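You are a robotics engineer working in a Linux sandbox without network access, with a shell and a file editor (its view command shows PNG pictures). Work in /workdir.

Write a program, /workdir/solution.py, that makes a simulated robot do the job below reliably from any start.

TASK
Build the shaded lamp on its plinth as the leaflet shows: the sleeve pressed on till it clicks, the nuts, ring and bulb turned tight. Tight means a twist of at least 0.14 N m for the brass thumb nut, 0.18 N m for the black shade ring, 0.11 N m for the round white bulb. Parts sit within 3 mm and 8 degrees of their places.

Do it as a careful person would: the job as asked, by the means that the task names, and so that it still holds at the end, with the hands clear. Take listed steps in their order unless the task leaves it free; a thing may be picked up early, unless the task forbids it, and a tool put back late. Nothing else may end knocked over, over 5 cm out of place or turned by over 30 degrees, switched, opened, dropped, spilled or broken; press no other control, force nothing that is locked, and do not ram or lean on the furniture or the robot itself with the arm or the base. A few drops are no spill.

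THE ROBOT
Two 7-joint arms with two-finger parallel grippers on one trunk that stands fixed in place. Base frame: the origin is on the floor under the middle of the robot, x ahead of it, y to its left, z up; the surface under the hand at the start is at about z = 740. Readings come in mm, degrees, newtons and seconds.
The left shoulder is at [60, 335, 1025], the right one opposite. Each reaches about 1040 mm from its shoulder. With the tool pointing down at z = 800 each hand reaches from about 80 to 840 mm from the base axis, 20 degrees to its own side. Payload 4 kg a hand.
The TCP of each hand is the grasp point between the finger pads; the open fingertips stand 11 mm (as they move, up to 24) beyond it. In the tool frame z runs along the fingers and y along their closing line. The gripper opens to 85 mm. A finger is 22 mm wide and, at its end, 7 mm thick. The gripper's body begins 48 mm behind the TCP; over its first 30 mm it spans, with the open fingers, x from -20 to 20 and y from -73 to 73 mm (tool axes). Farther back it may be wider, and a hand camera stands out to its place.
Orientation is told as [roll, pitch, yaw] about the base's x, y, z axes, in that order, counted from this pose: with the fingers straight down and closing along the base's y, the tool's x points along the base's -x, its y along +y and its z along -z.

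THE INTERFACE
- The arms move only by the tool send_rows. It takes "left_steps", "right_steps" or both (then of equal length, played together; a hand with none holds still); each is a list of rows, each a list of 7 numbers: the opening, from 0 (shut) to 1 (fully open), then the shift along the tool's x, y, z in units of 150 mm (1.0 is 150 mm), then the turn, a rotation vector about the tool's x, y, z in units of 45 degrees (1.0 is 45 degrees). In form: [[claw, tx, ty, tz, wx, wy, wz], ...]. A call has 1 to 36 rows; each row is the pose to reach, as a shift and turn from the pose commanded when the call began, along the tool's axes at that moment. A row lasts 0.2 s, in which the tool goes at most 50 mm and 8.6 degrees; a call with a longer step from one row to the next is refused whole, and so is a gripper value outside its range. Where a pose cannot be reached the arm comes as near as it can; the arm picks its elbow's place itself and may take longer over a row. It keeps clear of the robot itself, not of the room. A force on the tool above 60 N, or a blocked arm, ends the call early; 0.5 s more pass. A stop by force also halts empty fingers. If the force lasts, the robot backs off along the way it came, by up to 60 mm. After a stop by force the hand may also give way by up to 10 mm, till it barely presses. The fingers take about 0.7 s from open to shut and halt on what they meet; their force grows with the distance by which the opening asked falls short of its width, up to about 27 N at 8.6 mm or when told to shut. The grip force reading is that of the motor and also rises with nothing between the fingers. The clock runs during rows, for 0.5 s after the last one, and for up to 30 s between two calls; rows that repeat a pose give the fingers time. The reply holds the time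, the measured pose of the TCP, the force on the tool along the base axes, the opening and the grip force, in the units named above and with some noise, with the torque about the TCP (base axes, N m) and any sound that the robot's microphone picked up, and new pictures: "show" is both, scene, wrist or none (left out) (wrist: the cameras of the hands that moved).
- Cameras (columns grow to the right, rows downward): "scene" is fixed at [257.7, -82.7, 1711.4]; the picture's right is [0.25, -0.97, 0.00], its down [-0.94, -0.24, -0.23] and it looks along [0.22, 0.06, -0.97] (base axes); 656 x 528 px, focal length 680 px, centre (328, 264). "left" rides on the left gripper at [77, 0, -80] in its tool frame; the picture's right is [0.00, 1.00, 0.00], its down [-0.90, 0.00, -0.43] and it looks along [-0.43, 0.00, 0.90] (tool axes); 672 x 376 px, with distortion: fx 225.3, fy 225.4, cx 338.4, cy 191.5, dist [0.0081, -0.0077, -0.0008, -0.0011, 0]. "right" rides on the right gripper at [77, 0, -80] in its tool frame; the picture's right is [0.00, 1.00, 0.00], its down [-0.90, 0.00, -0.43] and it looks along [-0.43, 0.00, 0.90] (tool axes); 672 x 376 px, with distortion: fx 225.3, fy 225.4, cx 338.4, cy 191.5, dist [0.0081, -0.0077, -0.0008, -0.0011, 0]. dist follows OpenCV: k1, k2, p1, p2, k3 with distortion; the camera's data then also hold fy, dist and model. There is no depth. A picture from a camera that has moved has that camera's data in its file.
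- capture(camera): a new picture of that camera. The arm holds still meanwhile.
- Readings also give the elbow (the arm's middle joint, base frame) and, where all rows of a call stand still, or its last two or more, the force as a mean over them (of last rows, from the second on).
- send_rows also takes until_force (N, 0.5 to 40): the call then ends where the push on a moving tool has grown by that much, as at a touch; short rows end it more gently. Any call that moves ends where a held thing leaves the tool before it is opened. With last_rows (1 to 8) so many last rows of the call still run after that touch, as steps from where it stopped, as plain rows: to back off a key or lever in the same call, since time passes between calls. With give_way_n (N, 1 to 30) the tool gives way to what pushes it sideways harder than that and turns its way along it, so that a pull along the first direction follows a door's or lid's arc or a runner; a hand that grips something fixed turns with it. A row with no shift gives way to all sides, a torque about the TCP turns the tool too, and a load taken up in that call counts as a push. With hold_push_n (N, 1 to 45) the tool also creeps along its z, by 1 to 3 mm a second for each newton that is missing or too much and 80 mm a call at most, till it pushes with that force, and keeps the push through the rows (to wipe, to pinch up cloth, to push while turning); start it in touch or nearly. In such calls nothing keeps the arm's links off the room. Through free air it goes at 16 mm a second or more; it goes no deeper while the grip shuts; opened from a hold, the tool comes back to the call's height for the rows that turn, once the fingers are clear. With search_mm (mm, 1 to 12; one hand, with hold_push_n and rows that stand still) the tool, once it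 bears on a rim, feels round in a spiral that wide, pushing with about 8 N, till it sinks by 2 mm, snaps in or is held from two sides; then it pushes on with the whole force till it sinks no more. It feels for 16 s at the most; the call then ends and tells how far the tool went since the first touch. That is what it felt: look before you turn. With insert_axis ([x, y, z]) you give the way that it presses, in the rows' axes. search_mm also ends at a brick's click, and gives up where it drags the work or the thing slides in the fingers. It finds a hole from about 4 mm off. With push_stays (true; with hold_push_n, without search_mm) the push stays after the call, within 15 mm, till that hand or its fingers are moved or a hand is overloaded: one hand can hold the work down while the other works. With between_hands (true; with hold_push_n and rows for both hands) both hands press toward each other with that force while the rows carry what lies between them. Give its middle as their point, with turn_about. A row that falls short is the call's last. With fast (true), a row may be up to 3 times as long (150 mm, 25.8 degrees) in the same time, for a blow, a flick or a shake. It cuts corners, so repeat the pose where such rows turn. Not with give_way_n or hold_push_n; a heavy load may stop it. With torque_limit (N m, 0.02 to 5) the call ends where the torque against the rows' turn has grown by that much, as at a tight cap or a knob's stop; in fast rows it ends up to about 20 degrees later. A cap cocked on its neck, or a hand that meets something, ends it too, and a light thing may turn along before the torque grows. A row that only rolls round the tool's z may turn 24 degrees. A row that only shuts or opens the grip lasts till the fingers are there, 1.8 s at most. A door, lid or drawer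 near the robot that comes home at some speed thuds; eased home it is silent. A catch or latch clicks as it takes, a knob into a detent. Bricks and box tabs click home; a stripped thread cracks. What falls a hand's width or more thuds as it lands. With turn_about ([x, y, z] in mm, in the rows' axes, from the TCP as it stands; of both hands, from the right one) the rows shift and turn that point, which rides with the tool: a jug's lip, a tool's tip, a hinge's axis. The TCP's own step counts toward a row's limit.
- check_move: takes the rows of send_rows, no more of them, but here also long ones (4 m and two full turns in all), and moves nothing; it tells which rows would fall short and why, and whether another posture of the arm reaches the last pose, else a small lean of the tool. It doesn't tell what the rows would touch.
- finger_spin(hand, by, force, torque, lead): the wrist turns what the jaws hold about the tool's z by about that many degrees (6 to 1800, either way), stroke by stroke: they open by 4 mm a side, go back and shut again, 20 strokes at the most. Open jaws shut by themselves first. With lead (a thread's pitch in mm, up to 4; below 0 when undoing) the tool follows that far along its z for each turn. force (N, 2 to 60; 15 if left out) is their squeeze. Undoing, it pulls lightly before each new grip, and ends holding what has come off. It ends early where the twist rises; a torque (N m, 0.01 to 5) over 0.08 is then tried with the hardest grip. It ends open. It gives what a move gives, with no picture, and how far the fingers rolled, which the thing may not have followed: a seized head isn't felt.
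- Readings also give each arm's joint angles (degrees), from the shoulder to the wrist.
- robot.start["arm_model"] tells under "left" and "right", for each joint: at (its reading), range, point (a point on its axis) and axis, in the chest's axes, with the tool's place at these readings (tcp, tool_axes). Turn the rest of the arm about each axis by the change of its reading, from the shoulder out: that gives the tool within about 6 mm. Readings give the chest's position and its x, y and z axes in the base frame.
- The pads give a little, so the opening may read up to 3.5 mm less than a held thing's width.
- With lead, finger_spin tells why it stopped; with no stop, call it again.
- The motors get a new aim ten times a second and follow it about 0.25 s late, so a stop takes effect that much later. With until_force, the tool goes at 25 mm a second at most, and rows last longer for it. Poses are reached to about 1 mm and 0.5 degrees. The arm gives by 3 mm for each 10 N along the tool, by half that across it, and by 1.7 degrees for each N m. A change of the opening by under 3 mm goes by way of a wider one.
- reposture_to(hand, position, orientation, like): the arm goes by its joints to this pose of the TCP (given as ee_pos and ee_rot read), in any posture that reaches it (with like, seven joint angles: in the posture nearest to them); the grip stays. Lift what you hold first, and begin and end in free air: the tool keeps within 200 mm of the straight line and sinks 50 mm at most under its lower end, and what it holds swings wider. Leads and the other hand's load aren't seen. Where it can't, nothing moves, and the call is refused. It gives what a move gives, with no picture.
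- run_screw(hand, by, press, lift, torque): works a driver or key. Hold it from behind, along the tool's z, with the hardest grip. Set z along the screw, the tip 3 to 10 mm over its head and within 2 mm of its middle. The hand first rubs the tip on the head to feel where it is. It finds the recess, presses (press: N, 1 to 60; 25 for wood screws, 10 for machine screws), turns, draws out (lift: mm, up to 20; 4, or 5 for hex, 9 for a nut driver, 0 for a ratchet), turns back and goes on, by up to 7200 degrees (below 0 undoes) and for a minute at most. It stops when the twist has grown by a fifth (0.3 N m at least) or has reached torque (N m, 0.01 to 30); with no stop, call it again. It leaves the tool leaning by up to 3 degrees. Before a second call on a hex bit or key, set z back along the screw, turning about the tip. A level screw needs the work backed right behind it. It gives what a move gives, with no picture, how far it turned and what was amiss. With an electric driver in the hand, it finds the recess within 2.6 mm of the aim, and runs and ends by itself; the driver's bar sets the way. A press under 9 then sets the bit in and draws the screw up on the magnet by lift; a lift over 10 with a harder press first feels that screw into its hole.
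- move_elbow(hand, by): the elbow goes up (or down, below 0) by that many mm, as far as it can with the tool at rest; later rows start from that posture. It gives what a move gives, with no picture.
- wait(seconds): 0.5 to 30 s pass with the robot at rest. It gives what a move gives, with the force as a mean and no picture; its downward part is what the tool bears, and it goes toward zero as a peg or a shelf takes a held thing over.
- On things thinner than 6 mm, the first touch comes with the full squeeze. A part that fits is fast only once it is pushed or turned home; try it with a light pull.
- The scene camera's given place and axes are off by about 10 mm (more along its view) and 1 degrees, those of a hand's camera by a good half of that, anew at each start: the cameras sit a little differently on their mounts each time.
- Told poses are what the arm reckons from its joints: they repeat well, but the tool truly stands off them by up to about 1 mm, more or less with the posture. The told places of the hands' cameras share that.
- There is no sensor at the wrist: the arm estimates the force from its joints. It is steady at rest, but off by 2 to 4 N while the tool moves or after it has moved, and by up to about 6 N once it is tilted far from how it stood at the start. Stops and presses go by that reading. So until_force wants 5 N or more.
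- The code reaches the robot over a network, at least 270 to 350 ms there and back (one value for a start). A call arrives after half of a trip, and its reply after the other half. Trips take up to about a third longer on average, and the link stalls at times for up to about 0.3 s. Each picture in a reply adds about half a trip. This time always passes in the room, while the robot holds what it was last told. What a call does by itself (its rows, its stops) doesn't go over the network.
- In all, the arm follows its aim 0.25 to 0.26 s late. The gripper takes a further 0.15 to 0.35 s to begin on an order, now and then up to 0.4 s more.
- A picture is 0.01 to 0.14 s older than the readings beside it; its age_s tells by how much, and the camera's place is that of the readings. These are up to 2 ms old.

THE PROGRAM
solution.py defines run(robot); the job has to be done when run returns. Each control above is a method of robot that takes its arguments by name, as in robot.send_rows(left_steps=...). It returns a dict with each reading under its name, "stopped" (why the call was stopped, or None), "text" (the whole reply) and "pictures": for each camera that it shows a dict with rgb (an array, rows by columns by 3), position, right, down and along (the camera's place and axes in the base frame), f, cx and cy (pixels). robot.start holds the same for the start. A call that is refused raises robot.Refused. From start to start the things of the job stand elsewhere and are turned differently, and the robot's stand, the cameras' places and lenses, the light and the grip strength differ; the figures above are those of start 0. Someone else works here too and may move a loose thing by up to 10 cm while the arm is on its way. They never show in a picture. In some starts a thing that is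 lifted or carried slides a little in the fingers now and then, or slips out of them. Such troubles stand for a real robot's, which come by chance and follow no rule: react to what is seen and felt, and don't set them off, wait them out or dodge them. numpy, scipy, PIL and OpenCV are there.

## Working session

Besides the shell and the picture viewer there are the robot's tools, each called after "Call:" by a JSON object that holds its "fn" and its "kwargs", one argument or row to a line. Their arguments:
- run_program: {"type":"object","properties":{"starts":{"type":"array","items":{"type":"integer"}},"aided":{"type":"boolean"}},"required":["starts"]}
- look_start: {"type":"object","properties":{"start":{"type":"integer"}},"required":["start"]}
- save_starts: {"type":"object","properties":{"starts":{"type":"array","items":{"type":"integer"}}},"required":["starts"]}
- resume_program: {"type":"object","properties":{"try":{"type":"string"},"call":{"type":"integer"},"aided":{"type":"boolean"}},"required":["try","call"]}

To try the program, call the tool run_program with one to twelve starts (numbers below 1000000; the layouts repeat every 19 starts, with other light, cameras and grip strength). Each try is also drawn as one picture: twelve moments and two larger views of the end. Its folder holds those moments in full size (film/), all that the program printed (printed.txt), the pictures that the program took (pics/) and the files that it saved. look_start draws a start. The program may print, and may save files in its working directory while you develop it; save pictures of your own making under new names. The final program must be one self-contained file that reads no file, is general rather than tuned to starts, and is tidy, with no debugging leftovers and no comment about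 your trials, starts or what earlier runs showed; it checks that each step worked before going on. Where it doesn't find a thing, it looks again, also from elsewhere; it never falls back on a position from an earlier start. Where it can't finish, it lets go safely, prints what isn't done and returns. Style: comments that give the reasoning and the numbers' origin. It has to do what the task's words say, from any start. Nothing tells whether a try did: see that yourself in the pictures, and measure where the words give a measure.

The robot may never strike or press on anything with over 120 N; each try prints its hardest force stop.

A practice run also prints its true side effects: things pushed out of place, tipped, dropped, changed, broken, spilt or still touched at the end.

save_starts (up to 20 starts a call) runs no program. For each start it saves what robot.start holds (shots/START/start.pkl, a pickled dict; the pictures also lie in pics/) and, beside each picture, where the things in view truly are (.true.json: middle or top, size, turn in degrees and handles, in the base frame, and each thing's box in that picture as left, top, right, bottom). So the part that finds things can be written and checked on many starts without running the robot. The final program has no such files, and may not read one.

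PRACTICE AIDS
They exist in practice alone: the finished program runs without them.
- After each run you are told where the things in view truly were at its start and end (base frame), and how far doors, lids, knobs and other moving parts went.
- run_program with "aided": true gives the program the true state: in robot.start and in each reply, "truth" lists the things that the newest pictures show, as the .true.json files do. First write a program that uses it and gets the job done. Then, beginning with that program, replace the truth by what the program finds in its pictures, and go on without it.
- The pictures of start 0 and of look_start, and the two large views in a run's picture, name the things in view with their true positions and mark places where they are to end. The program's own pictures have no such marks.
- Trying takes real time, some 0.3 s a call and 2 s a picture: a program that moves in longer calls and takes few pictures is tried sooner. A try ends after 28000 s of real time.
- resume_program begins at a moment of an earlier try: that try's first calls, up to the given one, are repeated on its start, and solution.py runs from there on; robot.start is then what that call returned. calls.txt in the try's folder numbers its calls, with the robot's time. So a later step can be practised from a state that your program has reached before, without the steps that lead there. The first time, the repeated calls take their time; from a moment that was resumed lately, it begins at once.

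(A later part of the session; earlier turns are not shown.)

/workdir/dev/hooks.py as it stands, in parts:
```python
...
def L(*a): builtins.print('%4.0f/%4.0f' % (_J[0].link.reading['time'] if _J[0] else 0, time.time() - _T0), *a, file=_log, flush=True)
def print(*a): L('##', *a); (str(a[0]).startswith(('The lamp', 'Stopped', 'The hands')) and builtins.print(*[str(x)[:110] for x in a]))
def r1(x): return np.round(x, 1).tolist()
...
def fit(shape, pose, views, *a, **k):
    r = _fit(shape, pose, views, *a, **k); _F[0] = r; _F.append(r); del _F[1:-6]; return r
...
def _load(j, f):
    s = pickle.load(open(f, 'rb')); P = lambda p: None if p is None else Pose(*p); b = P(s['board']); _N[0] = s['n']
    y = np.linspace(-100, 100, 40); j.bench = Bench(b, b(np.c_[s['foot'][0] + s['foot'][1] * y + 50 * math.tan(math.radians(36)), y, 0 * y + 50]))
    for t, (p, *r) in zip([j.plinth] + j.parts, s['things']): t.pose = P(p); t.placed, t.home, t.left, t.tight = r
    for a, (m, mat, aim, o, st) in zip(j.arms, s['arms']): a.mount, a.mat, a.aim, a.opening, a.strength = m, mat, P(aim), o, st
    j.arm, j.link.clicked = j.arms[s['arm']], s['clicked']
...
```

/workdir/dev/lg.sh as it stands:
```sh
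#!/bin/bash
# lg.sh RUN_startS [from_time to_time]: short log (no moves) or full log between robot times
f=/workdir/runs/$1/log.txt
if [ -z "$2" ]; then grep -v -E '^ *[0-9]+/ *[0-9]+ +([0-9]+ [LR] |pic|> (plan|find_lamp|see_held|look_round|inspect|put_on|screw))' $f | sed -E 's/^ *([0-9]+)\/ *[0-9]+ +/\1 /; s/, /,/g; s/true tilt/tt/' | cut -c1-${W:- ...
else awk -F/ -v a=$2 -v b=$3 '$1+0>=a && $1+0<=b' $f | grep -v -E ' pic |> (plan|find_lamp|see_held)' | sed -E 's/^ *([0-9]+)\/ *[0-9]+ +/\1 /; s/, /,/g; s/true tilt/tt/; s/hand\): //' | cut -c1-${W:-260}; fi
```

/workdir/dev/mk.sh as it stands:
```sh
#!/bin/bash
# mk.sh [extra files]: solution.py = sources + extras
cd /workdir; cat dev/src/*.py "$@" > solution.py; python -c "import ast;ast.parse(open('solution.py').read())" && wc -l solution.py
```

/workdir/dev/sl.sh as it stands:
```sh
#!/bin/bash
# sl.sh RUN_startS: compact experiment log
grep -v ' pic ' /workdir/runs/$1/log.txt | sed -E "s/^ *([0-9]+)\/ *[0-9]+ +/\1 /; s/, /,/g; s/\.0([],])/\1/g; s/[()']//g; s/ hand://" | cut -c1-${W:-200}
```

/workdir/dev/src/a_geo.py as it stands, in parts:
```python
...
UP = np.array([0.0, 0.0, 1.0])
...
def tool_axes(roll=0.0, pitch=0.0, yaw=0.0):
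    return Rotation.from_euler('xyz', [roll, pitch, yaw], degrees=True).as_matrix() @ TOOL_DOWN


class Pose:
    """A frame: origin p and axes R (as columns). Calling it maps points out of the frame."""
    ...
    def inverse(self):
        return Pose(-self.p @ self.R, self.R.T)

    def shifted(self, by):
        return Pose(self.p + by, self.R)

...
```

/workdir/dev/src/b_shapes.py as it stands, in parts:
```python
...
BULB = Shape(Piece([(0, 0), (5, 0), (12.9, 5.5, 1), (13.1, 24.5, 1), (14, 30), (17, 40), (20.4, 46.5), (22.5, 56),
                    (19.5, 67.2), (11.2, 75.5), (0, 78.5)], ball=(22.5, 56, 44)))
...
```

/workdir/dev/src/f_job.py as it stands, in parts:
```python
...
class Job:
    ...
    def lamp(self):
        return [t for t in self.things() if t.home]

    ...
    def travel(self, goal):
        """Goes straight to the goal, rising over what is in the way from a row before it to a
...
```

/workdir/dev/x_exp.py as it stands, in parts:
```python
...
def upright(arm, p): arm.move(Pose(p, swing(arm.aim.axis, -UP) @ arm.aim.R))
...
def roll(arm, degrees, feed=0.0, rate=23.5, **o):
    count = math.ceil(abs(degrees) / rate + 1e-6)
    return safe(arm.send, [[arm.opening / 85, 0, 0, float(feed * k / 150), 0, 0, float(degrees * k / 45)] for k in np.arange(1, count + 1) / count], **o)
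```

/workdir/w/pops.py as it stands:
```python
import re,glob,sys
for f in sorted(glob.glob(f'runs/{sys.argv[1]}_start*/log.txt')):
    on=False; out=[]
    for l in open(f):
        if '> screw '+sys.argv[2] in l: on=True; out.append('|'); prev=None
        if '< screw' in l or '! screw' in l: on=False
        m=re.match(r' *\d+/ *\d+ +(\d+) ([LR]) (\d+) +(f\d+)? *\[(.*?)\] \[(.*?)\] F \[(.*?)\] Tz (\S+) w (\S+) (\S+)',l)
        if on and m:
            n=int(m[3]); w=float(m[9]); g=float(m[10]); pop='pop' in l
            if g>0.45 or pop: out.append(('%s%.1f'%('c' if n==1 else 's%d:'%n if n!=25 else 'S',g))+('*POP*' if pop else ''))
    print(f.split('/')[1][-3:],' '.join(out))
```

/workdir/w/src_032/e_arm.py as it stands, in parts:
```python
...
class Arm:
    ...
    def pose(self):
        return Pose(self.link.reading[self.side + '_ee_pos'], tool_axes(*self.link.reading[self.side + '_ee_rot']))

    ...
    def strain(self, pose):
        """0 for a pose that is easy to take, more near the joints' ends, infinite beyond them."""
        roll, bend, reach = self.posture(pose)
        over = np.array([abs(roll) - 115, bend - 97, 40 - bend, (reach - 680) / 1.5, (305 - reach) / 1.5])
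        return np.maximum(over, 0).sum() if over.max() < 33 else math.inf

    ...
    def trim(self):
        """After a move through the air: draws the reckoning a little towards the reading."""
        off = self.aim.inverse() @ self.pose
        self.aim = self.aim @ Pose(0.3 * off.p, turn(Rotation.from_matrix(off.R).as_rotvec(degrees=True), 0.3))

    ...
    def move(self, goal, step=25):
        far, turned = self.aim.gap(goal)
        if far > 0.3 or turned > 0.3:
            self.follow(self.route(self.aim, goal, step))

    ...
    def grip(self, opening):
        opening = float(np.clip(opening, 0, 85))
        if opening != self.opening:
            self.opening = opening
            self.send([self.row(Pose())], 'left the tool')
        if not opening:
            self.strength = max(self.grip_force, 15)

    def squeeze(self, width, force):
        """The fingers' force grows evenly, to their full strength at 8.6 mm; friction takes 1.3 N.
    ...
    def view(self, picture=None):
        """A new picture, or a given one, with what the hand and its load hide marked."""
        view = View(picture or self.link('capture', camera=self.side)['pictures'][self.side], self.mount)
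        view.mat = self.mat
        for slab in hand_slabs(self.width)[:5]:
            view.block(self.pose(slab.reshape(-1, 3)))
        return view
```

```bash
cd /workdir; cat dev/src/c_view.py
```

```text
# ---------------------------------------------------------------- pictures

# Colours as ranges of redness, goldness and lightness: logarithms of ratios to the green mat
# in the same camera, which takes out that camera's cast and gain.
COLOURS = {'mat': ((-0.4, 0.08), (-0.1, 0.25), (-0.8, 0.4)),
           'wood': ((0.36, 0.8), (-0.15, 0.1), (-0.9, 0.0)),
           'brass': ((0.05, 0.9), (0.18, 2), (-2, 1.5)),
           'beige': ((0.15, 0.48), (-0.13, 2), (-0.8, 1.3)),
           'black': ((-0.1, 0.6), (-0.4, 0.1), (-5, -0.4)),
           'white': ((0.03, 0.5), (-0.35, 0.02), (0.15, 3))}


def lookup(image, uv, how=cv2.INTER_LINEAR):
    """The image's values at a two-dimensional array of points."""
    return cv2.remap(image, np.float32(uv), None, how)


class View:
    """One picture, freed of its distortion, with the place it was taken from."""

    CELL = 4        # pixels, the grid of the map of what blocks the sight

    def __init__(self, picture, mount=np.zeros(6)):
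        self.f = np.array([picture['f'], picture.get('fy', picture['f'])])
        self.centre = np.array([picture['cx'], picture['cy']])
        self.K = np.array([[self.f[0], 0, self.centre[0]], [0, self.f[1], self.centre[1]], [0, 0, 1]])
        self.size = picture['rgb'].shape[1::-1]
        source, _ = cv2.initUndistortRectifyMap(self.K, np.array(picture.get('dist', np.zeros(5)), float),
                                                None, self.K, self.size, cv2.CV_32FC2)
        self.rgb = cv2.remap(np.ascontiguousarray(picture['rgb']), source, None, cv2.INTER_CUBIC,
                             borderMode=cv2.BORDER_REPLICATE)
        axes = np.array([picture['right'], picture['down'], picture['along']], float).T
        self.told = Pose(picture['position'], Rotation.from_matrix(axes).as_matrix())
        self.remount(mount)
        self.free = np.full((self.size[1] // self.CELL, self.size[0] // self.CELL), 1e4, np.float32)
        self.free[[0, -1]] = self.free[:, [0, -1]] = 0
        self.mat, self.maps = None, {}

    def remount(self, mount):
        """Corrects the told place by a shift and a turn in the camera's own axes."""
        self.pose = self.told @ Pose(mount[:3], turn(mount[3:], 1))

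    def project(self, points):
        q = np.float32(points - self.pose.p) @ np.float32(self.K @ self.pose.R.T).T
        depth = np.maximum(q[..., 2], 1)
        return q[..., :2] / depth[..., None], depth

    def rays(self, uv):
        """Directions in the camera's axes, of depth 1."""
        return np.concatenate([(uv - self.centre) / self.f, np.ones_like(uv[..., :1])], -1)

    def block(self, corners):
        """Notes that the sight ends at the convex body with these corners."""
        uv, depth = self.project(corners)
        shadow = np.zeros(self.free.shape, np.uint8)
        cv2.fillConvexPoly(shadow, cv2.convexHull(np.int32(uv[depth > 5] / self.CELL)), 1)
        shadow = cv2.dilate(shadow, np.ones((3, 3), np.uint8)) > 0
        self.free[shadow] = np.minimum(self.free[shadow], np.median(depth) - 10)

    def cell(self, uv):
        index = (uv / self.CELL).astype(int)
        return index[..., 1].clip(0, self.free.shape[0] - 1), index[..., 0].clip(0, self.free.shape[1] - 1)

    def sees(self, uv, depth):
        return (depth > 20) & (depth < self.free[self.cell(uv)])

    def colour(self, name):
        """How well each pixel agrees with one of COLOURS, from 0 to 255."""
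        if name not in self.maps:
            r, g, b = np.moveaxis(np.log((cv2.GaussianBlur(np.float32(self.rgb), None, 0.8) + 6) / (self.mat + 6)), 2, 0)
            agreement = 255.0
            for value, (low, high), soft in zip((r - g, g - b - 0.55 * (r - g), (r + g + b) / 3),
                                                COLOURS[name], (0.1, 0.1, 0.3)):
                agreement = agreement * np.clip(np.minimum(value - low, high - value) / soft + 0.5, 0, 1)
            self.maps[name] = np.uint8(agreement)
        return self.maps[name]

    def rough_edges(self, uv, normal):
        """Like the second measure of edges(), but on a blurred picture, and quick."""
        if 'edges' not in self.maps:
            soft = cv2.GaussianBlur(np.float32(self.rgb), None, 1.2)
            gx, gy = (cv2.Sobel(soft, -1, dx, 1 - dx, scale=0.125) for dx in (1, 0))
            xx, yy, xy = (gx * gx).sum(2), (gy * gy).sum(2), (gx * gy).sum(2)
            doubled = np.dstack([xx - yy, 2 * xy]) / (xx + yy + (2.5 + 0.01 * soft.sum(2)) ** 2)[..., None]
            self.maps['edges'] = np.int16(1000 * doubled)
        m, x, y = lookup(self.maps['edges'], uv), normal[..., 0], normal[..., 1]
        return (m[..., 0] * (x * x - y * y) + m[..., 1] * 2 * x * y) / 1000

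    def edges(self, uv, normal):
        """By how much the colour changes faster across an edge than along it: as it is, and
        scaled to level off at 1 for clear edges, whatever their contrast."""
        if 'fine' not in self.maps:
            self.maps['fine'] = cv2.GaussianBlur(np.int16(self.rgb) * 16, None, 0.6)
        a, b, c, d = (np.float32(lookup(self.maps['fine'], uv + 0.5 * way, cv2.INTER_CUBIC)) / 16
                      for way in (normal, -normal, normal[..., ::-1] * [1, -1], normal[..., ::-1] * [-1, 1]))
        across, along = ((a - b) ** 2).sum(-1), ((c - d) ** 2).sum(-1)
        faint = 3.2 + 0.013 * c.sum(-1)     # the grain, which grows with the brightness
        return across - along, (across - along) / (across + along + faint ** 2)

    def across(self, points, ways):
        """Where edge points fall in the picture, whether they are in sight, and the edge's normal."""
        uv, depth = self.project(points)
        along = unit(self.project(points + 0.5 * ways)[0] - uv)
        return uv, self.sees(uv, depth), np.stack([-along[..., 1], along[..., 0]], -1)


def calibrate(views):
    """The camera's error on its mount: the one that makes the rays to each spot, seen in two of
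    the pictures, meet. Returns it and those spots, or None if too few were matched."""
    sift = cv2.SIFT_create(contrastThreshold=0.012, enable_precise_upscale=True)
    spots = []
    for view in views:
        keys, marks = sift.detectAndCompute(cv2.cvtColor(view.rgb, cv2.COLOR_RGB2GRAY), None)
        uv = np.array([k.pt for k in keys])
        use = (np.array([k.size for k in keys]) < 10) & view.sees(uv, 150)
        spots.append((unit(view.rays(uv[use])), np.sqrt(marks / marks.sum(1, keepdims=True))[use]))
    pairs, rays = [], []
    for i, a in enumerate(views):
        for j, b in enumerate(views[:i]):
            alike = spots[i][1] @ spots[j][1].T
            best, top = alike.argmax(1), np.sort(alike, 1)[:, -2:]
            sure = (alike.argmax(0)[best] == np.arange(len(best))) & (1 - top[:, 1] < 0.64 * (1 - top[:, 0]))
            ra, rb = spots[i][0][sure], spots[j][0][best[sure]]
            wa, wb, base = ra @ a.told.R.T, rb @ b.told.R.T, b.told.p - a.told.p
            square = np.cross(wa, wb)
            size = (square ** 2).sum(1) + 1e-9
            ta, tb = ((np.cross(base, w) * square).sum(1) / size for w in (wb, wa))
            near = (abs(square @ base) < 25 * np.sqrt(size)) & (np.minimum(ta, tb) > 120) & (np.maximum(ta, tb) < 700)
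            pairs += [(i, j)] * near.sum()
            rays.append(np.stack([ra[near], rb[near]], 1))
    if len(pairs) < 150:
        return None
    pairs, rays = np.array(pairs), np.vstack(rays)

    def sights(mount):
        for view in views:
            view.remount(mount)
        axes, places = np.array([v.pose.R for v in views]), np.array([v.pose.p for v in views])
        return *np.einsum('npij,npj->pni', axes[pairs], rays), places[pairs[:, 0]], places[pairs[:, 1]]

    def misses(mount):
        wa, wb, a, b = sights(mount)
        spread = (np.cross(b - a, wa) ** 2 + np.cross(b - a, wb) ** 2).sum(1)
        return (np.cross(wa, wb) * (b - a)).sum(1) / np.sqrt(spread) * views[0].f[0]

    mount = np.zeros(6)
    for pixels in (3, 1, 0.4):
        mount = least_squares(misses, mount, loss='cauchy', f_scale=pixels).x
    wa, wb, a, b = sights(mount)
    square = np.cross(wa, wb)
    size = (square ** 2).sum(1) + 1e-9
    points = a + wa * ((np.cross(b - a, wb) * square).sum(1) / size)[:, None]
    return mount, points[(abs(misses(mount)) < 0.7) & (size > 0.15 ** 2)]


# ---------------------------------------------------------------- fitting a shape to pictures

def visible_outline(shape, pose, view, covers):
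    """The rows of the shape's outline that are hidden neither by itself nor by the covers."""
    rows = shape.outline(pose.inverse()(view.pose.p))
    for cover in covers:
        into = cover.pose.inverse()
        points, eye = (into @ pose)(rows[:, :3]), into(view.pose.p)
        off = np.linalg.norm(np.cross(cover.shape.middle - points, unit(eye - points)), axis=1)
        doubtful = np.flatnonzero(off < cover.shape.size)
        rows = np.delete(rows, doubtful[~cover.shape.in_sight(points[doubtful], eye)], 0)
    return rows


def fit(shape, pose, views, shift=(5, 5, 5), twist=(10, 10, 10), reach=4.0, covers=(), axes=np.eye(3)):
    """Moves the shape until its outline lies on the pictures' edges. shift (mm) and twist
    (degrees) say how far off the given pose may be, along and about these axes; reach is
    how far, in pixels, edges are first looked for. Returns the pose, the share of the outline
    that lies on an edge, and how much outline was in sight (about 1 for each 2 mm)."""
    both = np.kron(np.eye(2), axes)
    stiffness = both / np.r_[shift, np.radians(twist)] ** 2 @ both.T
    moved, share, amount = np.zeros(6), 0.0, 0.0
    for pixels in [reach, reach] + list(np.geomspace(reach, 1.5, 4)) + [1.5]:
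        steps = np.arange(-math.ceil(2 * pixels) - 1, math.ceil(2 * pixels) + 2) / 2
        middle = pose(shape.middle)
        H, g, share, amount = stiffness.copy(), -stiffness @ moved, 0.0, 0.0
        for view in views:
            rows = visible_outline(shape, pose, view, covers)
            points = pose(rows[:, :3])
            uv, seen, normal = view.across(points, rows[:, 3:6] @ pose.R.T)
            if seen.sum() < 5:
                continue
            points, uv, normal, weight = points[seen], uv[seen], normal[seen], rows[seen, 6]
            raw, clear = view.edges(uv[:, None] + normal[:, None] * steps[:, None], normal[:, None])
            raw = np.sqrt(np.maximum(raw, 0))
            before, here, after = raw[:, :-2], raw[:, 1:-1], raw[:, 2:]
            appeal = ((here >= before) & (here > after)) * here ** 0.5 * np.exp(-(steps[1:-1] / pixels) ** 2)
            pick = np.arange(len(uv)), appeal.argmax(1)
            bend = np.minimum(before[pick] - 2 * here[pick] + after[pick], -1e-6)
            off = steps[1:-1][pick[1]] + np.clip(0.25 * (before[pick] - after[pick]) / bend, -0.25, 0.25)
            trust = weight * (appeal[pick] > 0) * np.maximum(clear[:, 1:-1][pick], 0)
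            share += trust @ np.exp(-(off / 0.9) ** 2)
            amount += weight.sum()
            # Pixels across the edge for each mm that a point moves. Neighbouring points err
            # together, so each counts as good to 1 pixel only.
            q = (points - view.pose.p) @ view.pose.R
            slope = normal * view.f / q[:, 2:]
            slope = np.c_[slope, -(slope * q[:, :2]).sum(1) / q[:, 2]] @ view.pose.R.T
            J = np.c_[slope, np.cross(points - middle, slope)]
            trust /= 1 + (off / (0.4 * pixels)) ** 2
            H += (J.T * trust) @ J
            g += (J.T * trust) @ off
        step = np.linalg.solve(H, g)
        moved += step
        R = Rotation.from_rotvec(step[3:]).as_matrix() @ pose.R
        pose = Pose(middle + step[:3] - R @ shape.middle, R)
    return pose, share / max(amount, 1), amount


def best_fit(shape, pose, offsets, *how):
    """The best of several fits, for a pose that may be off by more than its edges are apart."""
    return max((fit(shape, pose.shifted(offset), *how) for offset in offsets), key=lambda f: f[1])
```

```bash
cd /workdir
cat > w/e12.py <<'E'
def begin(robot, run, n, side, axis):
    job = Job(robot); _JF[0] = 7; _load(job, f'/workdir/runs/{run}/state_{n}.pkl'); _N[0] = 0
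    arm = job.arm = job.arms[side == 'right']
    for a in job.arms: a.aim, a.opening = a.pose, round(a.width)
    bulb = job.parts[-1]; bulb.placed = True; bulb.pose = Pose(axis); job.link.clicked = True
    return job, job.link, arm, bulb
def force(arm, s=1.5): return np.array(arm.link('wait', seconds=s)[arm.side + '_ft_force'])
def observe(job, arm, bulb):
    other = job.arms[arm.side == 'left']; R = tool_axes(0, 0, 90 * other.out) 
    best = []
    for yaw in range(0, 360, 15):
        for pitch in (-45, -35, 35, 45):
            R = tool_axes(0, pitch, yaw); place = Pose(bulb.pose.p + [0, 0, 10] - R @ ([77, 0, -80] + 290 * np.array([-0.27, 0, 0.96])), R)
            if (place.p[1] - bulb.pose.p[1]) * other.out > 110 and R[2, 0] > 0: best.append((other.strain(place) + abs(place.p[0] - bulb.pose.p[0]) * 0.2, yaw, pitch, place))
    c, yaw, pitch, place = min(best, key=lambda b: b[0]); L('observer', c, yaw, pitch, r1(place.p))
    job.arm = other; other.grip(85); job.travel(place); job.arm = arm
    return other
def _run(robot):
    job, link, arm, bulb = begin(robot, '033_start170', 429, 'left', [476.12, -90.38, 808.3])
    home = np.array([476.12, -90.38, 873.9])
    other = observe(job, arm, bulb)
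    def obs(tag): 
        r = link('capture', camera=other.side); cv2.imwrite(f'obs_{_N[0]:03d}_{tag}.png', r['pictures'][other.side]['rgb'][:, :, ::-1])
        L('   truth', [(t['name'].split()[-1], t['centre'], t['yaw'], t['tilt']) for t in r['truth'] if any(k in t['name'] for k in ('sleeve', 'white bulb', 'lamp plinth'))])
    obs('start')
    for k in range(8):
        v = arm.view(); p, share, _ = fit(BULB, bulb.pose, [v], (2, 2, 0.05), (0.01,) * 3, 3, job.lamp())
        F0 = force(arm); arm.grip(43.9); F1 = force(arm); obs(f'closed{k}'); N = arm.grip_force
        L('PROBE', round(arm.wound), 'hand', r1(arm.pose.p), 'ball', np.round(p.p, 2), 'in tool', np.round(arm.pose.inverse()(p(56 * UP)), 2), 'dF tool', r1((F1 - F0) @ arm.pose.R), 'base', r1(F1 - F0), 'N', N, link.clicked)
        arm.grip(52); obs(f'open{k}')
        if not link.clicked: break
        arm.roll(40); arm.trim(); upright(arm, home)
    if not link.clicked: return
    arm.roll((-135 - arm.wound) / 0.9); arm.trim(); upright(arm, home); obs('back')
    F0 = force(arm); arm.grip(42.7); obs('grip')
    for k in range(12):
        arm.roll(24); F1 = force(arm, 0.5); obs(f'roll{k}')
        L('ROLL', round(arm.wound), 'hand', r1(arm.pose.p), 'dF tool', r1((F1 - F0) @ arm.pose.R), 'base', r1(F1 - F0), 'N', arm.grip_force, link.clicked)
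        if not link.clicked: break
E
dev/mk.sh dev/hooks.py dev/x_exp.py w/e12.py
```

```text
1776 solution.py
```

Call:
{"fn": "resume_program", "kwargs": {
  "try": "033_start170",
  "call": 466,
  "aided": true
}}

```text
start 170: the program ran to its end; ended at 1075 s after 109 calls; force stops 0; side effects: lamp bulb is still touched; picture: runs/034_start170/film.png
truly, at the start (base frame, mm): porcelain lamp holder middle [500.0, 95.0, 759.0], turned -90.0 degrees; contact insert middle [281.0, -147.0, 749.0], turned -61.0 degrees; enamel lamp shade middle [500.0, -281.0, 763.0], turned 83.0 degrees; brass thumb nut middle [307.0, 159.0, 758.0], turned -178.0 degrees; brass thumb nut middle [397.0, 23.0, 758.0], turned 162.0 degrees; black holder sleeve middle [313.0, -218.0, 772.0], turned 28.0 degrees; black shade ring middle [372.0, -98.0, 758.0], turned 135.0 degrees; round white bulb middle [314.0, -301.0, 791.0], turned 125.0 degrees; orange pin keeper middle [435.0, -413.0, 758.0], turned -90.0 degrees; flat mains blade middle [445.0, -471.0, 766.0], turned -90.0 degrees; flat mains blade middle [445.0, -509.0, 766.0], turned -90.0 degrees; green circuit board middle [365.0, -475.0, 766.0], turned -90.0 degrees; shaded lamp leaflet middle [705.0, -65.0, 873.0], turned -88.0 degrees; lamp plinth middle [475.0, -90.0, 769.0], turned -90.0 degrees; night light leaflet middle [654.0, -605.0, 873.0], turned -90.0 degrees; night light back shell middle [441.0, -605.0, 783.0], turned -90.0 degrees
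truly, at the end (base frame, mm): porcelain lamp holder middle [476.0, -90.0, 781.0], turned -92.0 degrees; enamel lamp shade middle [475.0, -91.0, 816.0], turned 127.0 degrees; black holder sleeve middle [476.0, -90.0, 808.0], turned 12.0 degrees; black shade ring middle [476.0, -90.0, 813.0], turned 112.0 degrees; round white bulb middle [476.0, -90.0, 844.0], turned -148.0 degrees; lamp plinth middle [475.0, -90.0, 770.0], turned -91.0 degrees; shaded lamp work board middle [425.0, -90.0, 757.0], turned -90.0 degrees; shaded lamp leaflet middle [705.0, -65.0, 873.0], turned -88.0 degrees; orange pin keeper middle [435.0, -413.0, 758.0], turned -90.0 degrees; flat mains blade middle [445.0, -471.0, 766.0], turned -90.0 degrees; green circuit board middle [365.0, -475.0, 766.0], turned -90.0 degrees; flat mains blade middle [445.0, -509.0, 766.0], turned -90.0 degrees
```

```bash
cd /workdir; W=230 dev/sl.sh 034_start170 | grep -E 'PROBE|ROLL|observer|pop|truth|Trace|Error' 
```

```text
929 observer 0.0 270 35 [476.1,-203.1,981.6]
933 truth [sleeve,[475,-90,808],12,0,bulb,[475,-90,847],138,0,plinth,[475,-90,769],-91,0]
940 truth [sleeve,[475,-90,808],12,0,bulb,[475,-90,847],138,0,plinth,[475,-90,769],-91,0]
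940 PROBE -134 hand [476.1,-90.7,874.1] ball [476.36 -90.16 808.3 ] in tool [0.44 0.38 9.8 ] dF tool [0.2,0.6,0.4] base [0.5,0.4,-0.4] N 0.7 True
942 truth [sleeve,[475,-90,808],12,0,bulb,[475,-90,847],138,0,plinth,[475,-90,769],-91,0]
951 truth [sleeve,[476,-90,808],12,0,bulb,[476,-90,847],138,0,plinth,[475,-90,769],-91,0]
951 PROBE -98 hand [476.1,-90.2,874] ball [476.59 -90.44 808.3 ] in tool [-0.04  0.56  9.7 ] dF tool [-0.1,-0.4,-0.3] base [-0.4,0.1,0.3] N 1.8 True
953 truth [sleeve,[476,-90,808],12,0,bulb,[476,-90,847],138,0,plinth,[475,-90,769],-91,0]
962 truth [sleeve,[476,-90,808],12,0,bulb,[476,-90,847],138,0,plinth,[475,-90,769],-91,0]
962 PROBE -64 hand [475.8,-90,873.6] ball [476.04 -90.92 808.3 ] in tool [-0.25  0.93  9.29] dF tool [-0.1,-0.7,-0.6] base [-0.4,0.6,0.6] N 0.7 True
964 truth [sleeve,[476,-90,808],12,0,bulb,[476,-90,847],138,0,plinth,[475,-90,769],-91,0]
974 truth [sleeve,[476,-90,808],12,0,bulb,[476,-90,847],138,0,plinth,[475,-90,769],-91,0]
974 PROBE -29 hand [476,-90,873.5] ball [476.19 -90.92 808.3 ] in tool [0.38 0.9  9.2 ] dF tool [0.6,-1.1,-0.4] base [0.8,0.9,0.4] N 0.7 True
976 truth [sleeve,[476,-90,808],12,0,bulb,[476,-90,847],138,0,plinth,[475,-90,769],-91,0]
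984 truth [sleeve,[476,-90,808],12,0,bulb,[476,-90,847],138,0,plinth,[475,-90,769],-91,0]
984 PROBE 6 hand [475.9,-90,873.7] ball [475.89 -90.64 808.31] in tool [0.53 0.41 9.39] dF tool [0.1,0.4,-0.1] base [-0.3,-0.3,0.1] N 0.5 True
986 truth [sleeve,[476,-90,808],12,0,bulb,[476,-90,847],138,0,plinth,[475,-90,769],-91,0]
996 truth [sleeve,[476,-90,808],12,0,bulb,[476,-90,847],138,0,plinth,[475,-90,769],-91,0]
996 PROBE 41 hand [476.1,-90.4,874.3] ball [475.94 -90.69 808.3 ] in tool [ 0.31  0.18 10.  ] dF tool [-0.1,0.3,-0.1] base [-0.3,0.1,0.1] N 2.0 True
998 truth [sleeve,[476,-90,808],12,0,bulb,[476,-90,847],138,0,plinth,[475,-90,769],-91,0]
1007 truth [sleeve,[476,-90,808],12,0,bulb,[476,-90,847],138,0,plinth,[475,-90,769],-91,0]
1007 PROBE 76 hand [476,-90.3,873.3] ball [475.5  -90.47 808.29] in tool [0.52 0.24 9.  ] dF tool [0.2,1.2,-0.1] base [-1,0.7,0.1] N 0.3 True
1009 truth [sleeve,[476,-90,808],12,0,bulb,[476,-90,847],138,0,plinth,[475,-90,769],-91,0]
1020 truth [sleeve,[476,-90,808],12,0,bulb,[476,-90,847],138,0,plinth,[475,-90,769],-91,0]
1020 PROBE 112 hand [476.6,-90.1,873.5] ball [475.89 -90.01 808.29] in tool [0.64 0.17 9.22] dF tool [-0.3,0.5,-0] base [0.2,0.5,0] N 0.9 True
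1022 truth [sleeve,[476,-90,808],12,0,bulb,[476,-90,847],138,0,plinth,[475,-90,769],-91,0]
1031 truth [sleeve,[476,-90,808],12,0,bulb,[476,-90,847],138,0,plinth,[475,-90,769],-91,0]
1035 truth [sleeve,[476,-90,808],12,0,bulb,[476,-90,847],138,0,plinth,[475,-90,769],-91,0]
1039 truth [sleeve,[476,-90,808],12,0,bulb,[476,-90,846],114,0,plinth,[475,-90,769],-91,0]
1039 ROLL -107 hand [476.1,-90.1,873.7] dF tool [-0.9,0.9,0.1] base [0.7,-1.1,-0.1] N 3.3 True
1042 truth [sleeve,[476,-90,808],12,0,bulb,[476,-90,846],90,0,plinth,[475,-90,769],-91,0]
1042 ROLL -86 hand [476,-90.3,873.4] dF tool [-0.1,1.6,-0.3] base [1.2,-1,0.3] N 3.0 True
1045 truth [sleeve,[476,-90,808],12,0,bulb,[476,-90,846],66,0,plinth,[475,-90,770],-91,0]
1045 ROLL -65 hand [476.1,-90.4,873.3] dF tool [-0.1,-2.4,0] base [-1.2,2.1,0] N 3.1 True
1048 truth [sleeve,[476,-90,808],13,0,bulb,[476,-90,846],42,0,plinth,[475,-90,770],-91,0]
1048 ROLL -44 hand [476.5,-90.3,873.5] dF tool [-0,-2.6,-0.9] base [-0.2,2.6,0.9] N 2.6 True
1052 truth [sleeve,[476,-90,808],13,0,bulb,[476,-90,846],19,0,plinth,[475,-90,769],-91,0]
1052 ROLL -23 hand [476,-90,873.2] dF tool [-0.4,0.9,0.6] base [-0.7,-0.7,-0.6] N 3.0 True
1055 truth [sleeve,[476,-90,808],13,0,bulb,[476,-90,845],-5,0,plinth,[475,-90,770],-91,0]
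1055 ROLL -2 hand [476.3,-90.1,873.8] dF tool [-1.7,-1.1,0.2] base [-0.5,2,-0.2] N 2.8 True
1059 truth [sleeve,[476,-90,808],13,0,bulb,[476,-90,845],-28,0,plinth,[475,-90,769],-91,0]
1059 ROLL 19 hand [476.2,-90.1,873.8] dF tool [1.6,-0.5,0.2] base [1.1,-1.3,-0.2] N 2.7 True
1062 truth [sleeve,[476,-90,808],13,0,bulb,[476,-90,845],-52,0,plinth,[475,-90,769],-91,0]
1062 ROLL 40 hand [476.3,-90,873.8] dF tool [2.2,-0.2,0.3] base [0.1,-2.2,-0.3] N 2.6 True
1065 truth [sleeve,[476,-90,808],13,0,bulb,[476,-90,845],-76,0,plinth,[475,-90,769],-91,0]
1065 ROLL 60 hand [476.2,-90.1,873.7] dF tool [1,-0,-1] base [-0.4,-0.9,1] N 3.1 True
1068 truth [sleeve,[476,-90,808],13,0,bulb,[476,-90,844],-100,0,plinth,[475,-90,769],-91,0]
1068 ROLL 82 hand [476.2,-90,873.6] dF tool [-0.4,-0.2,-0.8] base [0.4,0.1,0.8] N 4.0 True
1071 truth [sleeve,[476,-90,808],13,0,bulb,[476,-90,844],-124,0,plinth,[475,-90,769],-91,0]
1071 ROLL 103 hand [476.2,-90,873.4] dF tool [0.4,-0.5,-0.3] base [-0.2,-0.6,0.3] N 3.2 True
1075 truth [sleeve,[476,-90,808],12,0,bulb,[476,-90,844],-148,0,plinth,[475,-90,770],-91,0]
1075 ROLL 124 hand [476.5,-90.2,873.6] dF tool [2.2,0.5,-1.2] base [-2.1,0.8,1.2] N 3.2 True
```

```bash
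cd /workdir; python - <<'E'
s=open('w/e12.py').read(); open('w/ec2.py','w').write(s[:s.index('def _run')]+'''
def variant():
    f='/workdir/w/counter'; n=int(open(f).read()); open(f,'w').write(str(n+1)); L('VARIANT', n); return n
def tr(link, side='left'):
    r = link('capture', camera=side); T = {t['name'].split()[-1]: t for t in r['truth'] if any(k in t['name'] for k in ('sleeve', 'white bulb', 'lamp plinth'))}
    return ' '.join(f"{k} {t['centre']} {t['yaw']}" for k, t in T.items())
''')
E
cat > w/e13.py <<'E'
def _run(robot):
    job, link, arm, bulb = begin(robot, '033_start170', 429, 'left', [476.12, -90.38, 808.3])
    n = variant(); home = np.array([476.12, -90.38, 873.9])
    opening, rate, pitch = [(42.7, 12, 0), (42.7, 12, 0), (42.7, 6, 0), (43.6, 12, 0), (42.7, 12, 3.6)][n]
    if n: force(arm, 0.5 + 0.1 * n)
    for k in range(3):
        arm.grip(opening); N = arm.grip_force; arm.roll(290, pitch, rate if rate > 8 else 8.1); L('STROKE', k, opening, rate, pitch, 'N', N, arm.grip_force, link.clicked, tr(link))
        arm.grip(52)
        if not link.clicked: break
        arm.roll((-135 - arm.wound) / 0.9); arm.trim(); upright(arm, home - (k + 1) * 2.9 * UP)
    builtins.print('variant', n, 'strokes', k, link.clicked)
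E
echo 0 > w/counter; dev/mk.sh dev/hooks.py dev/x_exp.py w/ec2.py w/e13.py
```

```text
1771 solution.py
```

Call:
{"fn": "resume_program", "kwargs": {
  "try": "033_start170",
  "call": 466,
  "aided": true
}}

```text
start 170: the program ran to its end; ended at 939 s after 4 calls; force stops 0; side effects: none; picture: runs/035_start170/film.png
truly, at the start (base frame, mm): porcelain lamp holder middle [500.0, 95.0, 759.0], turned -90.0 degrees; contact insert middle [281.0, -147.0, 749.0], turned -61.0 degrees; enamel lamp shade middle [500.0, -281.0, 763.0], turned 83.0 degrees; brass thumb nut middle [307.0, 159.0, 758.0], turned -178.0 degrees; brass thumb nut middle [397.0, 23.0, 758.0], turned 162.0 degrees; black holder sleeve middle [313.0, -218.0, 772.0], turned 28.0 degrees; black shade ring middle [372.0, -98.0, 758.0], turned 135.0 degrees; round white bulb middle [314.0, -301.0, 791.0], turned 125.0 degrees; orange pin keeper middle [435.0, -413.0, 758.0], turned -90.0 degrees; flat mains blade middle [445.0, -471.0, 766.0], turned -90.0 degrees; flat mains blade middle [445.0, -509.0, 766.0], turned -90.0 degrees; green circuit board middle [365.0, -475.0, 766.0], turned -90.0 degrees; shaded lamp leaflet middle [705.0, -65.0, 873.0], turned -88.0 degrees; lamp plinth middle [475.0, -90.0, 769.0], turned -90.0 degrees; night light leaflet middle [654.0, -605.0, 873.0], turned -90.0 degrees; night light back shell middle [441.0, -605.0, 783.0], turned -90.0 degrees
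truly, at the end (base frame, mm): porcelain lamp holder middle [476.0, -90.0, 781.0], turned -92.0 degrees; enamel lamp shade middle [476.0, -90.0, 817.0], turned -77.0 degrees; black holder sleeve middle [475.0, -90.0, 809.0], turned 169.0 degrees; black shade ring middle [475.0, -90.0, 814.0], turned -91.0 degrees; round white bulb middle [475.0, -90.0, 847.0], turned -152.0 degrees; lamp plinth middle [475.0, -90.0, 769.0], turned -91.0 degrees; shaded lamp work board middle [425.0, -90.0, 757.0], turned -90.0 degrees; shaded lamp leaflet middle [705.0, -65.0, 873.0], turned -88.0 degrees; flat mains blade middle [445.0, -471.0, 766.0], turned -90.0 degrees; green circuit board middle [365.0, -475.0, 766.0], turned -90.0 degrees; flat mains blade middle [445.0, -509.0, 766.0], turned -90.0 degrees; orange pin keeper middle [435.0, -413.0, 758.0], turned -90.0 degrees; night light back shell middle [441.0, -605.0, 783.0], turned -90.0 degrees; night light work board middle [400.0, -605.0, 759.0], turned -90.0 degrees; black panda ear middle [324.0, -655.0, 763.0], turned -90.0 degrees; panda eye middle [378.0, -685.0, 761.0], turned -90.0 degrees
variant 0 strokes 0 False
```

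```bash
cd /workdir; W=230 dev/sl.sh 035_start170
```

```text
929 VARIANT 0
931 1 L 1  [476.2,-90.7,874.3] [0.1,0,-73.2] F [0.3,-0.6,0.2] Tz 0.03 w 44.9 4.0 j []  
937 2 L 25  [476.2,-90.5,874.1] [0.2,-0.1,-3.4] F [-0.7,0,0] Tz 0.02 w 44.9 4.2 j []  [heard: pop]
937 STROKE 0 42.7 12 0 N 4.0 4.2 False sleeve [475,-90,809] 169.0 bulb [475,-91,847] -152.0 plinth [475,-90,769] -91.0
939 4 L 1  [476.3,-90.4,874.1] [0.2,0,-3.2] F [-0.5,0.3,-0.6] Tz 0.08 w 52.0 0.0 j []  
939 aim error median [0.2 0.2 0.1]
```

```bash
cd /workdir; cat > w/e13.py <<'E'
def _run(robot):
    job, link, arm, bulb = begin(robot, '033_start170', 429, 'left', [476.12, -90.38, 808.3])
    n = variant(); home = np.array([476.12, -90.38, 873.9]); z = 0
    opening, lift = [(42.3, 3), (42.3, 2), (41.5, 4)][n]
    out = []
    for k, (deg, off) in enumerate([(290, (0, 0)), (290, (0, -0.7)), (-290, (0, 0.7)), (290, (0.7, 0)), (-290, (0, -1.3)), (290, (0, 1.3)), (-290, (1.3, 0)), (290, (0, -2))]):
        F0 = force(arm, 1); arm.grip(opening); N = arm.grip_force; c0 = link.clicked
        arm.move(arm.aim.shifted(lift * UP)); F1 = force(arm, 1); L('LIFT', r1(F1 - F0), tr(link))
        arm.move(arm.aim.shifted([*off, 0]))
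        arm.roll(deg, 3.6); c1 = link.clicked; F2 = force(arm, 1); L('STROKE', k, deg, off, 'N', N, arm.grip_force, r1(F2 - F0), c0, c1, tr(link))
        z -= deg / 100; upright(arm, home + z * UP); F3 = force(arm, 1); arm.grip(52); L('DOWN', r1(F3 - force(arm, 1)), link.clicked)
        out.append((c0, c1, link.clicked))
        if not link.clicked: break
        if k == 0: arm.roll((-135 - arm.wound) / 0.9); arm.trim(); upright(arm, home + z * UP)
    builtins.print('variant', n, 'strokes', k, out[-1])
E
echo 0 > w/counter; dev/mk.sh dev/hooks.py dev/x_exp.py w/ec2.py w/e13.py
```

```text
1775 solution.py
```

Call:
{"fn": "resume_program", "kwargs": {
  "try": "033_start170",
  "call": 466,
  "aided": true
}}

```text
start 170: the program ran to its end; ended at 952 s after 12 calls; force stops 0; side effects: none; picture: runs/036_start170/film.png
truly, at the start (base frame, mm): porcelain lamp holder middle [500.0, 95.0, 759.0], turned -90.0 degrees; contact insert middle [281.0, -147.0, 749.0], turned -61.0 degrees; enamel lamp shade middle [500.0, -281.0, 763.0], turned 83.0 degrees; brass thumb nut middle [307.0, 159.0, 758.0], turned -178.0 degrees; brass thumb nut middle [397.0, 23.0, 758.0], turned 162.0 degrees; black holder sleeve middle [313.0, -218.0, 772.0], turned 28.0 degrees; black shade ring middle [372.0, -98.0, 758.0], turned 135.0 degrees; round white bulb middle [314.0, -301.0, 791.0], turned 125.0 degrees; orange pin keeper middle [435.0, -413.0, 758.0], turned -90.0 degrees; flat mains blade middle [445.0, -471.0, 766.0], turned -90.0 degrees; flat mains blade middle [445.0, -509.0, 766.0], turned -90.0 degrees; green circuit board middle [365.0, -475.0, 766.0], turned -90.0 degrees; shaded lamp leaflet middle [705.0, -65.0, 873.0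], turned -88.0 degrees; lamp plinth middle [475.0, -90.0, 769.0], turned -90.0 degrees; night light leaflet middle [654.0, -605.0, 873.0], turned -90.0 degrees; night light back shell middle [441.0, -605.0, 783.0], turned -90.0 degrees
truly, at the end (base frame, mm): porcelain lamp holder middle [476.0, -90.0, 781.0], turned -92.0 degrees; enamel lamp shade middle [475.0, -89.0, 816.0], turned -9.0 degrees; black holder sleeve middle [475.0, -90.0, 808.0], turned -123.0 degrees; black shade ring middle [475.0, -90.0, 813.0], turned -23.0 degrees; round white bulb middle [475.0, -90.0, 845.0], turned -151.0 degrees; lamp plinth middle [475.0, -90.0, 769.0], turned -91.0 degrees; shaded lamp work board middle [425.0, -90.0, 757.0], turned -90.0 degrees; shaded lamp leaflet middle [705.0, -65.0, 873.0], turned -88.0 degrees; flat mains blade middle [445.0, -471.0, 766.0], turned -90.0 degrees; green circuit board middle [365.0, -475.0, 766.0], turned -90.0 degrees; flat mains blade middle [445.0, -509.0, 766.0], turned -90.0 degrees; orange pin keeper middle [435.0, -413.0, 758.0], turned -90.0 degrees; night light back shell middle [441.0, -605.0, 783.0], turned -90.0 degrees; night light work board middle [400.0, -605.0, 759.0], turned -90.0 degrees; black panda ear middle [324.0, -655.0, 763.0], turned -90.0 degrees; panda eye middle [378.0, -685.0, 761.0], turned -90.0 degrees
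variant 0 strokes 0 (True, False, False)
```

```bash
cd /workdir; W=230 dev/sl.sh 036_start170 | grep -E 'LIFT|STROKE|DOWN|pop|Err'
```

```text
936 LIFT [-0.7,0.3,0.4] sleeve [475,-90,808] 12.0 bulb [475,-90,849] 138.0 plinth [475,-90,769] -91.0
942 6 L 25  [476.2,-90.1,873.8] [-0.2,0,-3.2] F [-0.9,0.6,3.9] Tz -0.13 w 44.9 3.7 j []  [heard: pop]
944 STROKE 0 290 0,0 N 3.7 3.3 [-1.3,1.1,3.8] True False sleeve [475,-90,809] -123.0 bulb [475,-90,847] -151.0 plinth [475,-90,769] -91.0
952 DOWN [0.8,1.6,3.6] False
```

```bash
cd /workdir; ls runs/034_start170 | tr '\n' ' '; python - <<'E'
import cv2,glob,numpy as np
fs=sorted(glob.glob('runs/034_start170/obs_*'))
a=cv2.imread(fs[0]); b=cv2.imread(fs[-8])
cv2.imwrite('w/a.png',np.vstack([cv2.resize(x,None,fx=1.6,fy=1.6,interpolation=cv2.INTER_CUBIC) for x in (a,b)]))
E
W=200 dev/lg.sh 033_start170 | grep -A200 'mount bulb' | grep -E 'inspect|find_axis \['
```

```text
calls.txt film film.png log.txt obs_003_start.png obs_008_closed0.png obs_010_open0.png obs_016_closed1.png obs_018_open1.png obs_024_closed2.png obs_026_open2.png obs_032_closed3.png obs_034_open3.png obs_040_closed4.png obs_042_open4.png obs_048_closed5.png obs_050_open5.png obs_056_closed6.png obs_058_open6.png obs_065_closed7.png obs_067_open7.png obs_070_back.png obs_073_grip.png obs_076_roll0.png obs_079_roll1.png obs_082_roll2.png obs_085_roll3.png obs_088_roll4.png obs_091_roll5.png obs_094_roll6.png obs_097_roll7.png obs_100_roll8.png obs_103_roll9.png obs_106_roll10.png obs_109_roll11.png pics printed.txt solution.py 914 < inspect left 9.6 shares [0.28,0.56,0.63] [475.0,-91.1,847.4] tilt 0 | err [0.0,-1.1,0.4] tt 0
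926 < find_axis [476.12 -90.38] was [475.0,-91.1,808.2] z 808.4 share 0.45 [476.1,-90.4,847.6] tilt 0 | err [1.1,-0.4,0.6] tt 0
948 < inspect left 9.7 shares [0.22,0.56,0.62] [474.8,-90.7,847.6] tilt 0 | err [-1.2,-0.7,0.6] tt 0
962 < inspect left 9.9 shares [0.22,0.59,0.64] [474.9,-90.9,847.7] tilt 0 | err [-1.1,-0.9,0.7] tt 0
974 < find_axis [475.94 -90.33] was [474.9,-90.9,808.5] z 808.2 share 0.39 [475.9,-90.4,847.4] tilt 0 | err [-0.1,-0.4,0.4] tt 0
1004 < inspect left 9.0 shares [0.44,0.66,0.66] [475.8,-90.8,846.8] tilt 0 | err [-0.2,-0.8,0.8] tt 0
1019 < find_axis [476.27 -90.42] was [475.8,-90.8,807.6] z 807.2 share 0.43 [476.3,-90.4,846.4] tilt 0 | err [0.3,-0.4,0.4] tt 0
1040 < inspect left 9.1 shares [0.25,0.58,0.63] [475.3,-90.7,846.9] tilt 0 | err [-0.7,-0.7,0.9] tt 0
1054 < inspect left 9.3 shares [0.22,0.59,0.63] [475.2,-90.9,847.1] tilt 0 | err [-0.8,-0.9,1.1] tt 0
1068 < find_axis [476.25 -90.48] was [475.2,-90.9,807.8] z 807.5 share 0.42 [476.2,-90.5,846.8] tilt 0 | err [0.2,-0.5,0.8] tt 0
1095 < inspect left 8.1 shares [0.6,0.65,0.65] [475.9,-90.7,845.9] tilt 0 | err [-0.1,-0.7,0.9] tt 0
1109 < find_axis [476.22 -90.31] was [475.9,-90.7,806.6] z 806.4 share 0.50 [476.2,-90.3,845.7] tilt 0 | err [0.2,-0.3,0.7] tt 0
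1130 < inspect left 7.9 shares [0.38,0.54,0.56] [475.4,-90.6,845.8] tilt 0 | err [-0.6,0.4,0.8] tt 0
1144 < inspect left 7.3 shares [0.56,0.57,0.61] [475.4,-90.8,845.3] tilt 0 | err [-0.6,0.2,0.3] tt 0
1156 < find_axis [476.15 -90.81] was [475.4,-90.8,805.9] z 806.1 share 0.36 [476.2,-90.8,845.6] tilt 0 | err [0.2,0.2,0.6] tt 0
1184 < inspect left 5.6 shares [0.66,0.68,0.68] [476.1,-90.9,844.2] tilt 0 | err [0.1,-0.9,0.2] tt 0
1199 < find_axis [476.18 -90.42] was [476.1,-90.9,804.3] z 804.3 share 0.52 [476.2,-90.4,844.2] tilt 0 | err [0.2,-0.4,0.2] tt 0
1322 ! inspect the bulb is not to be seen
```

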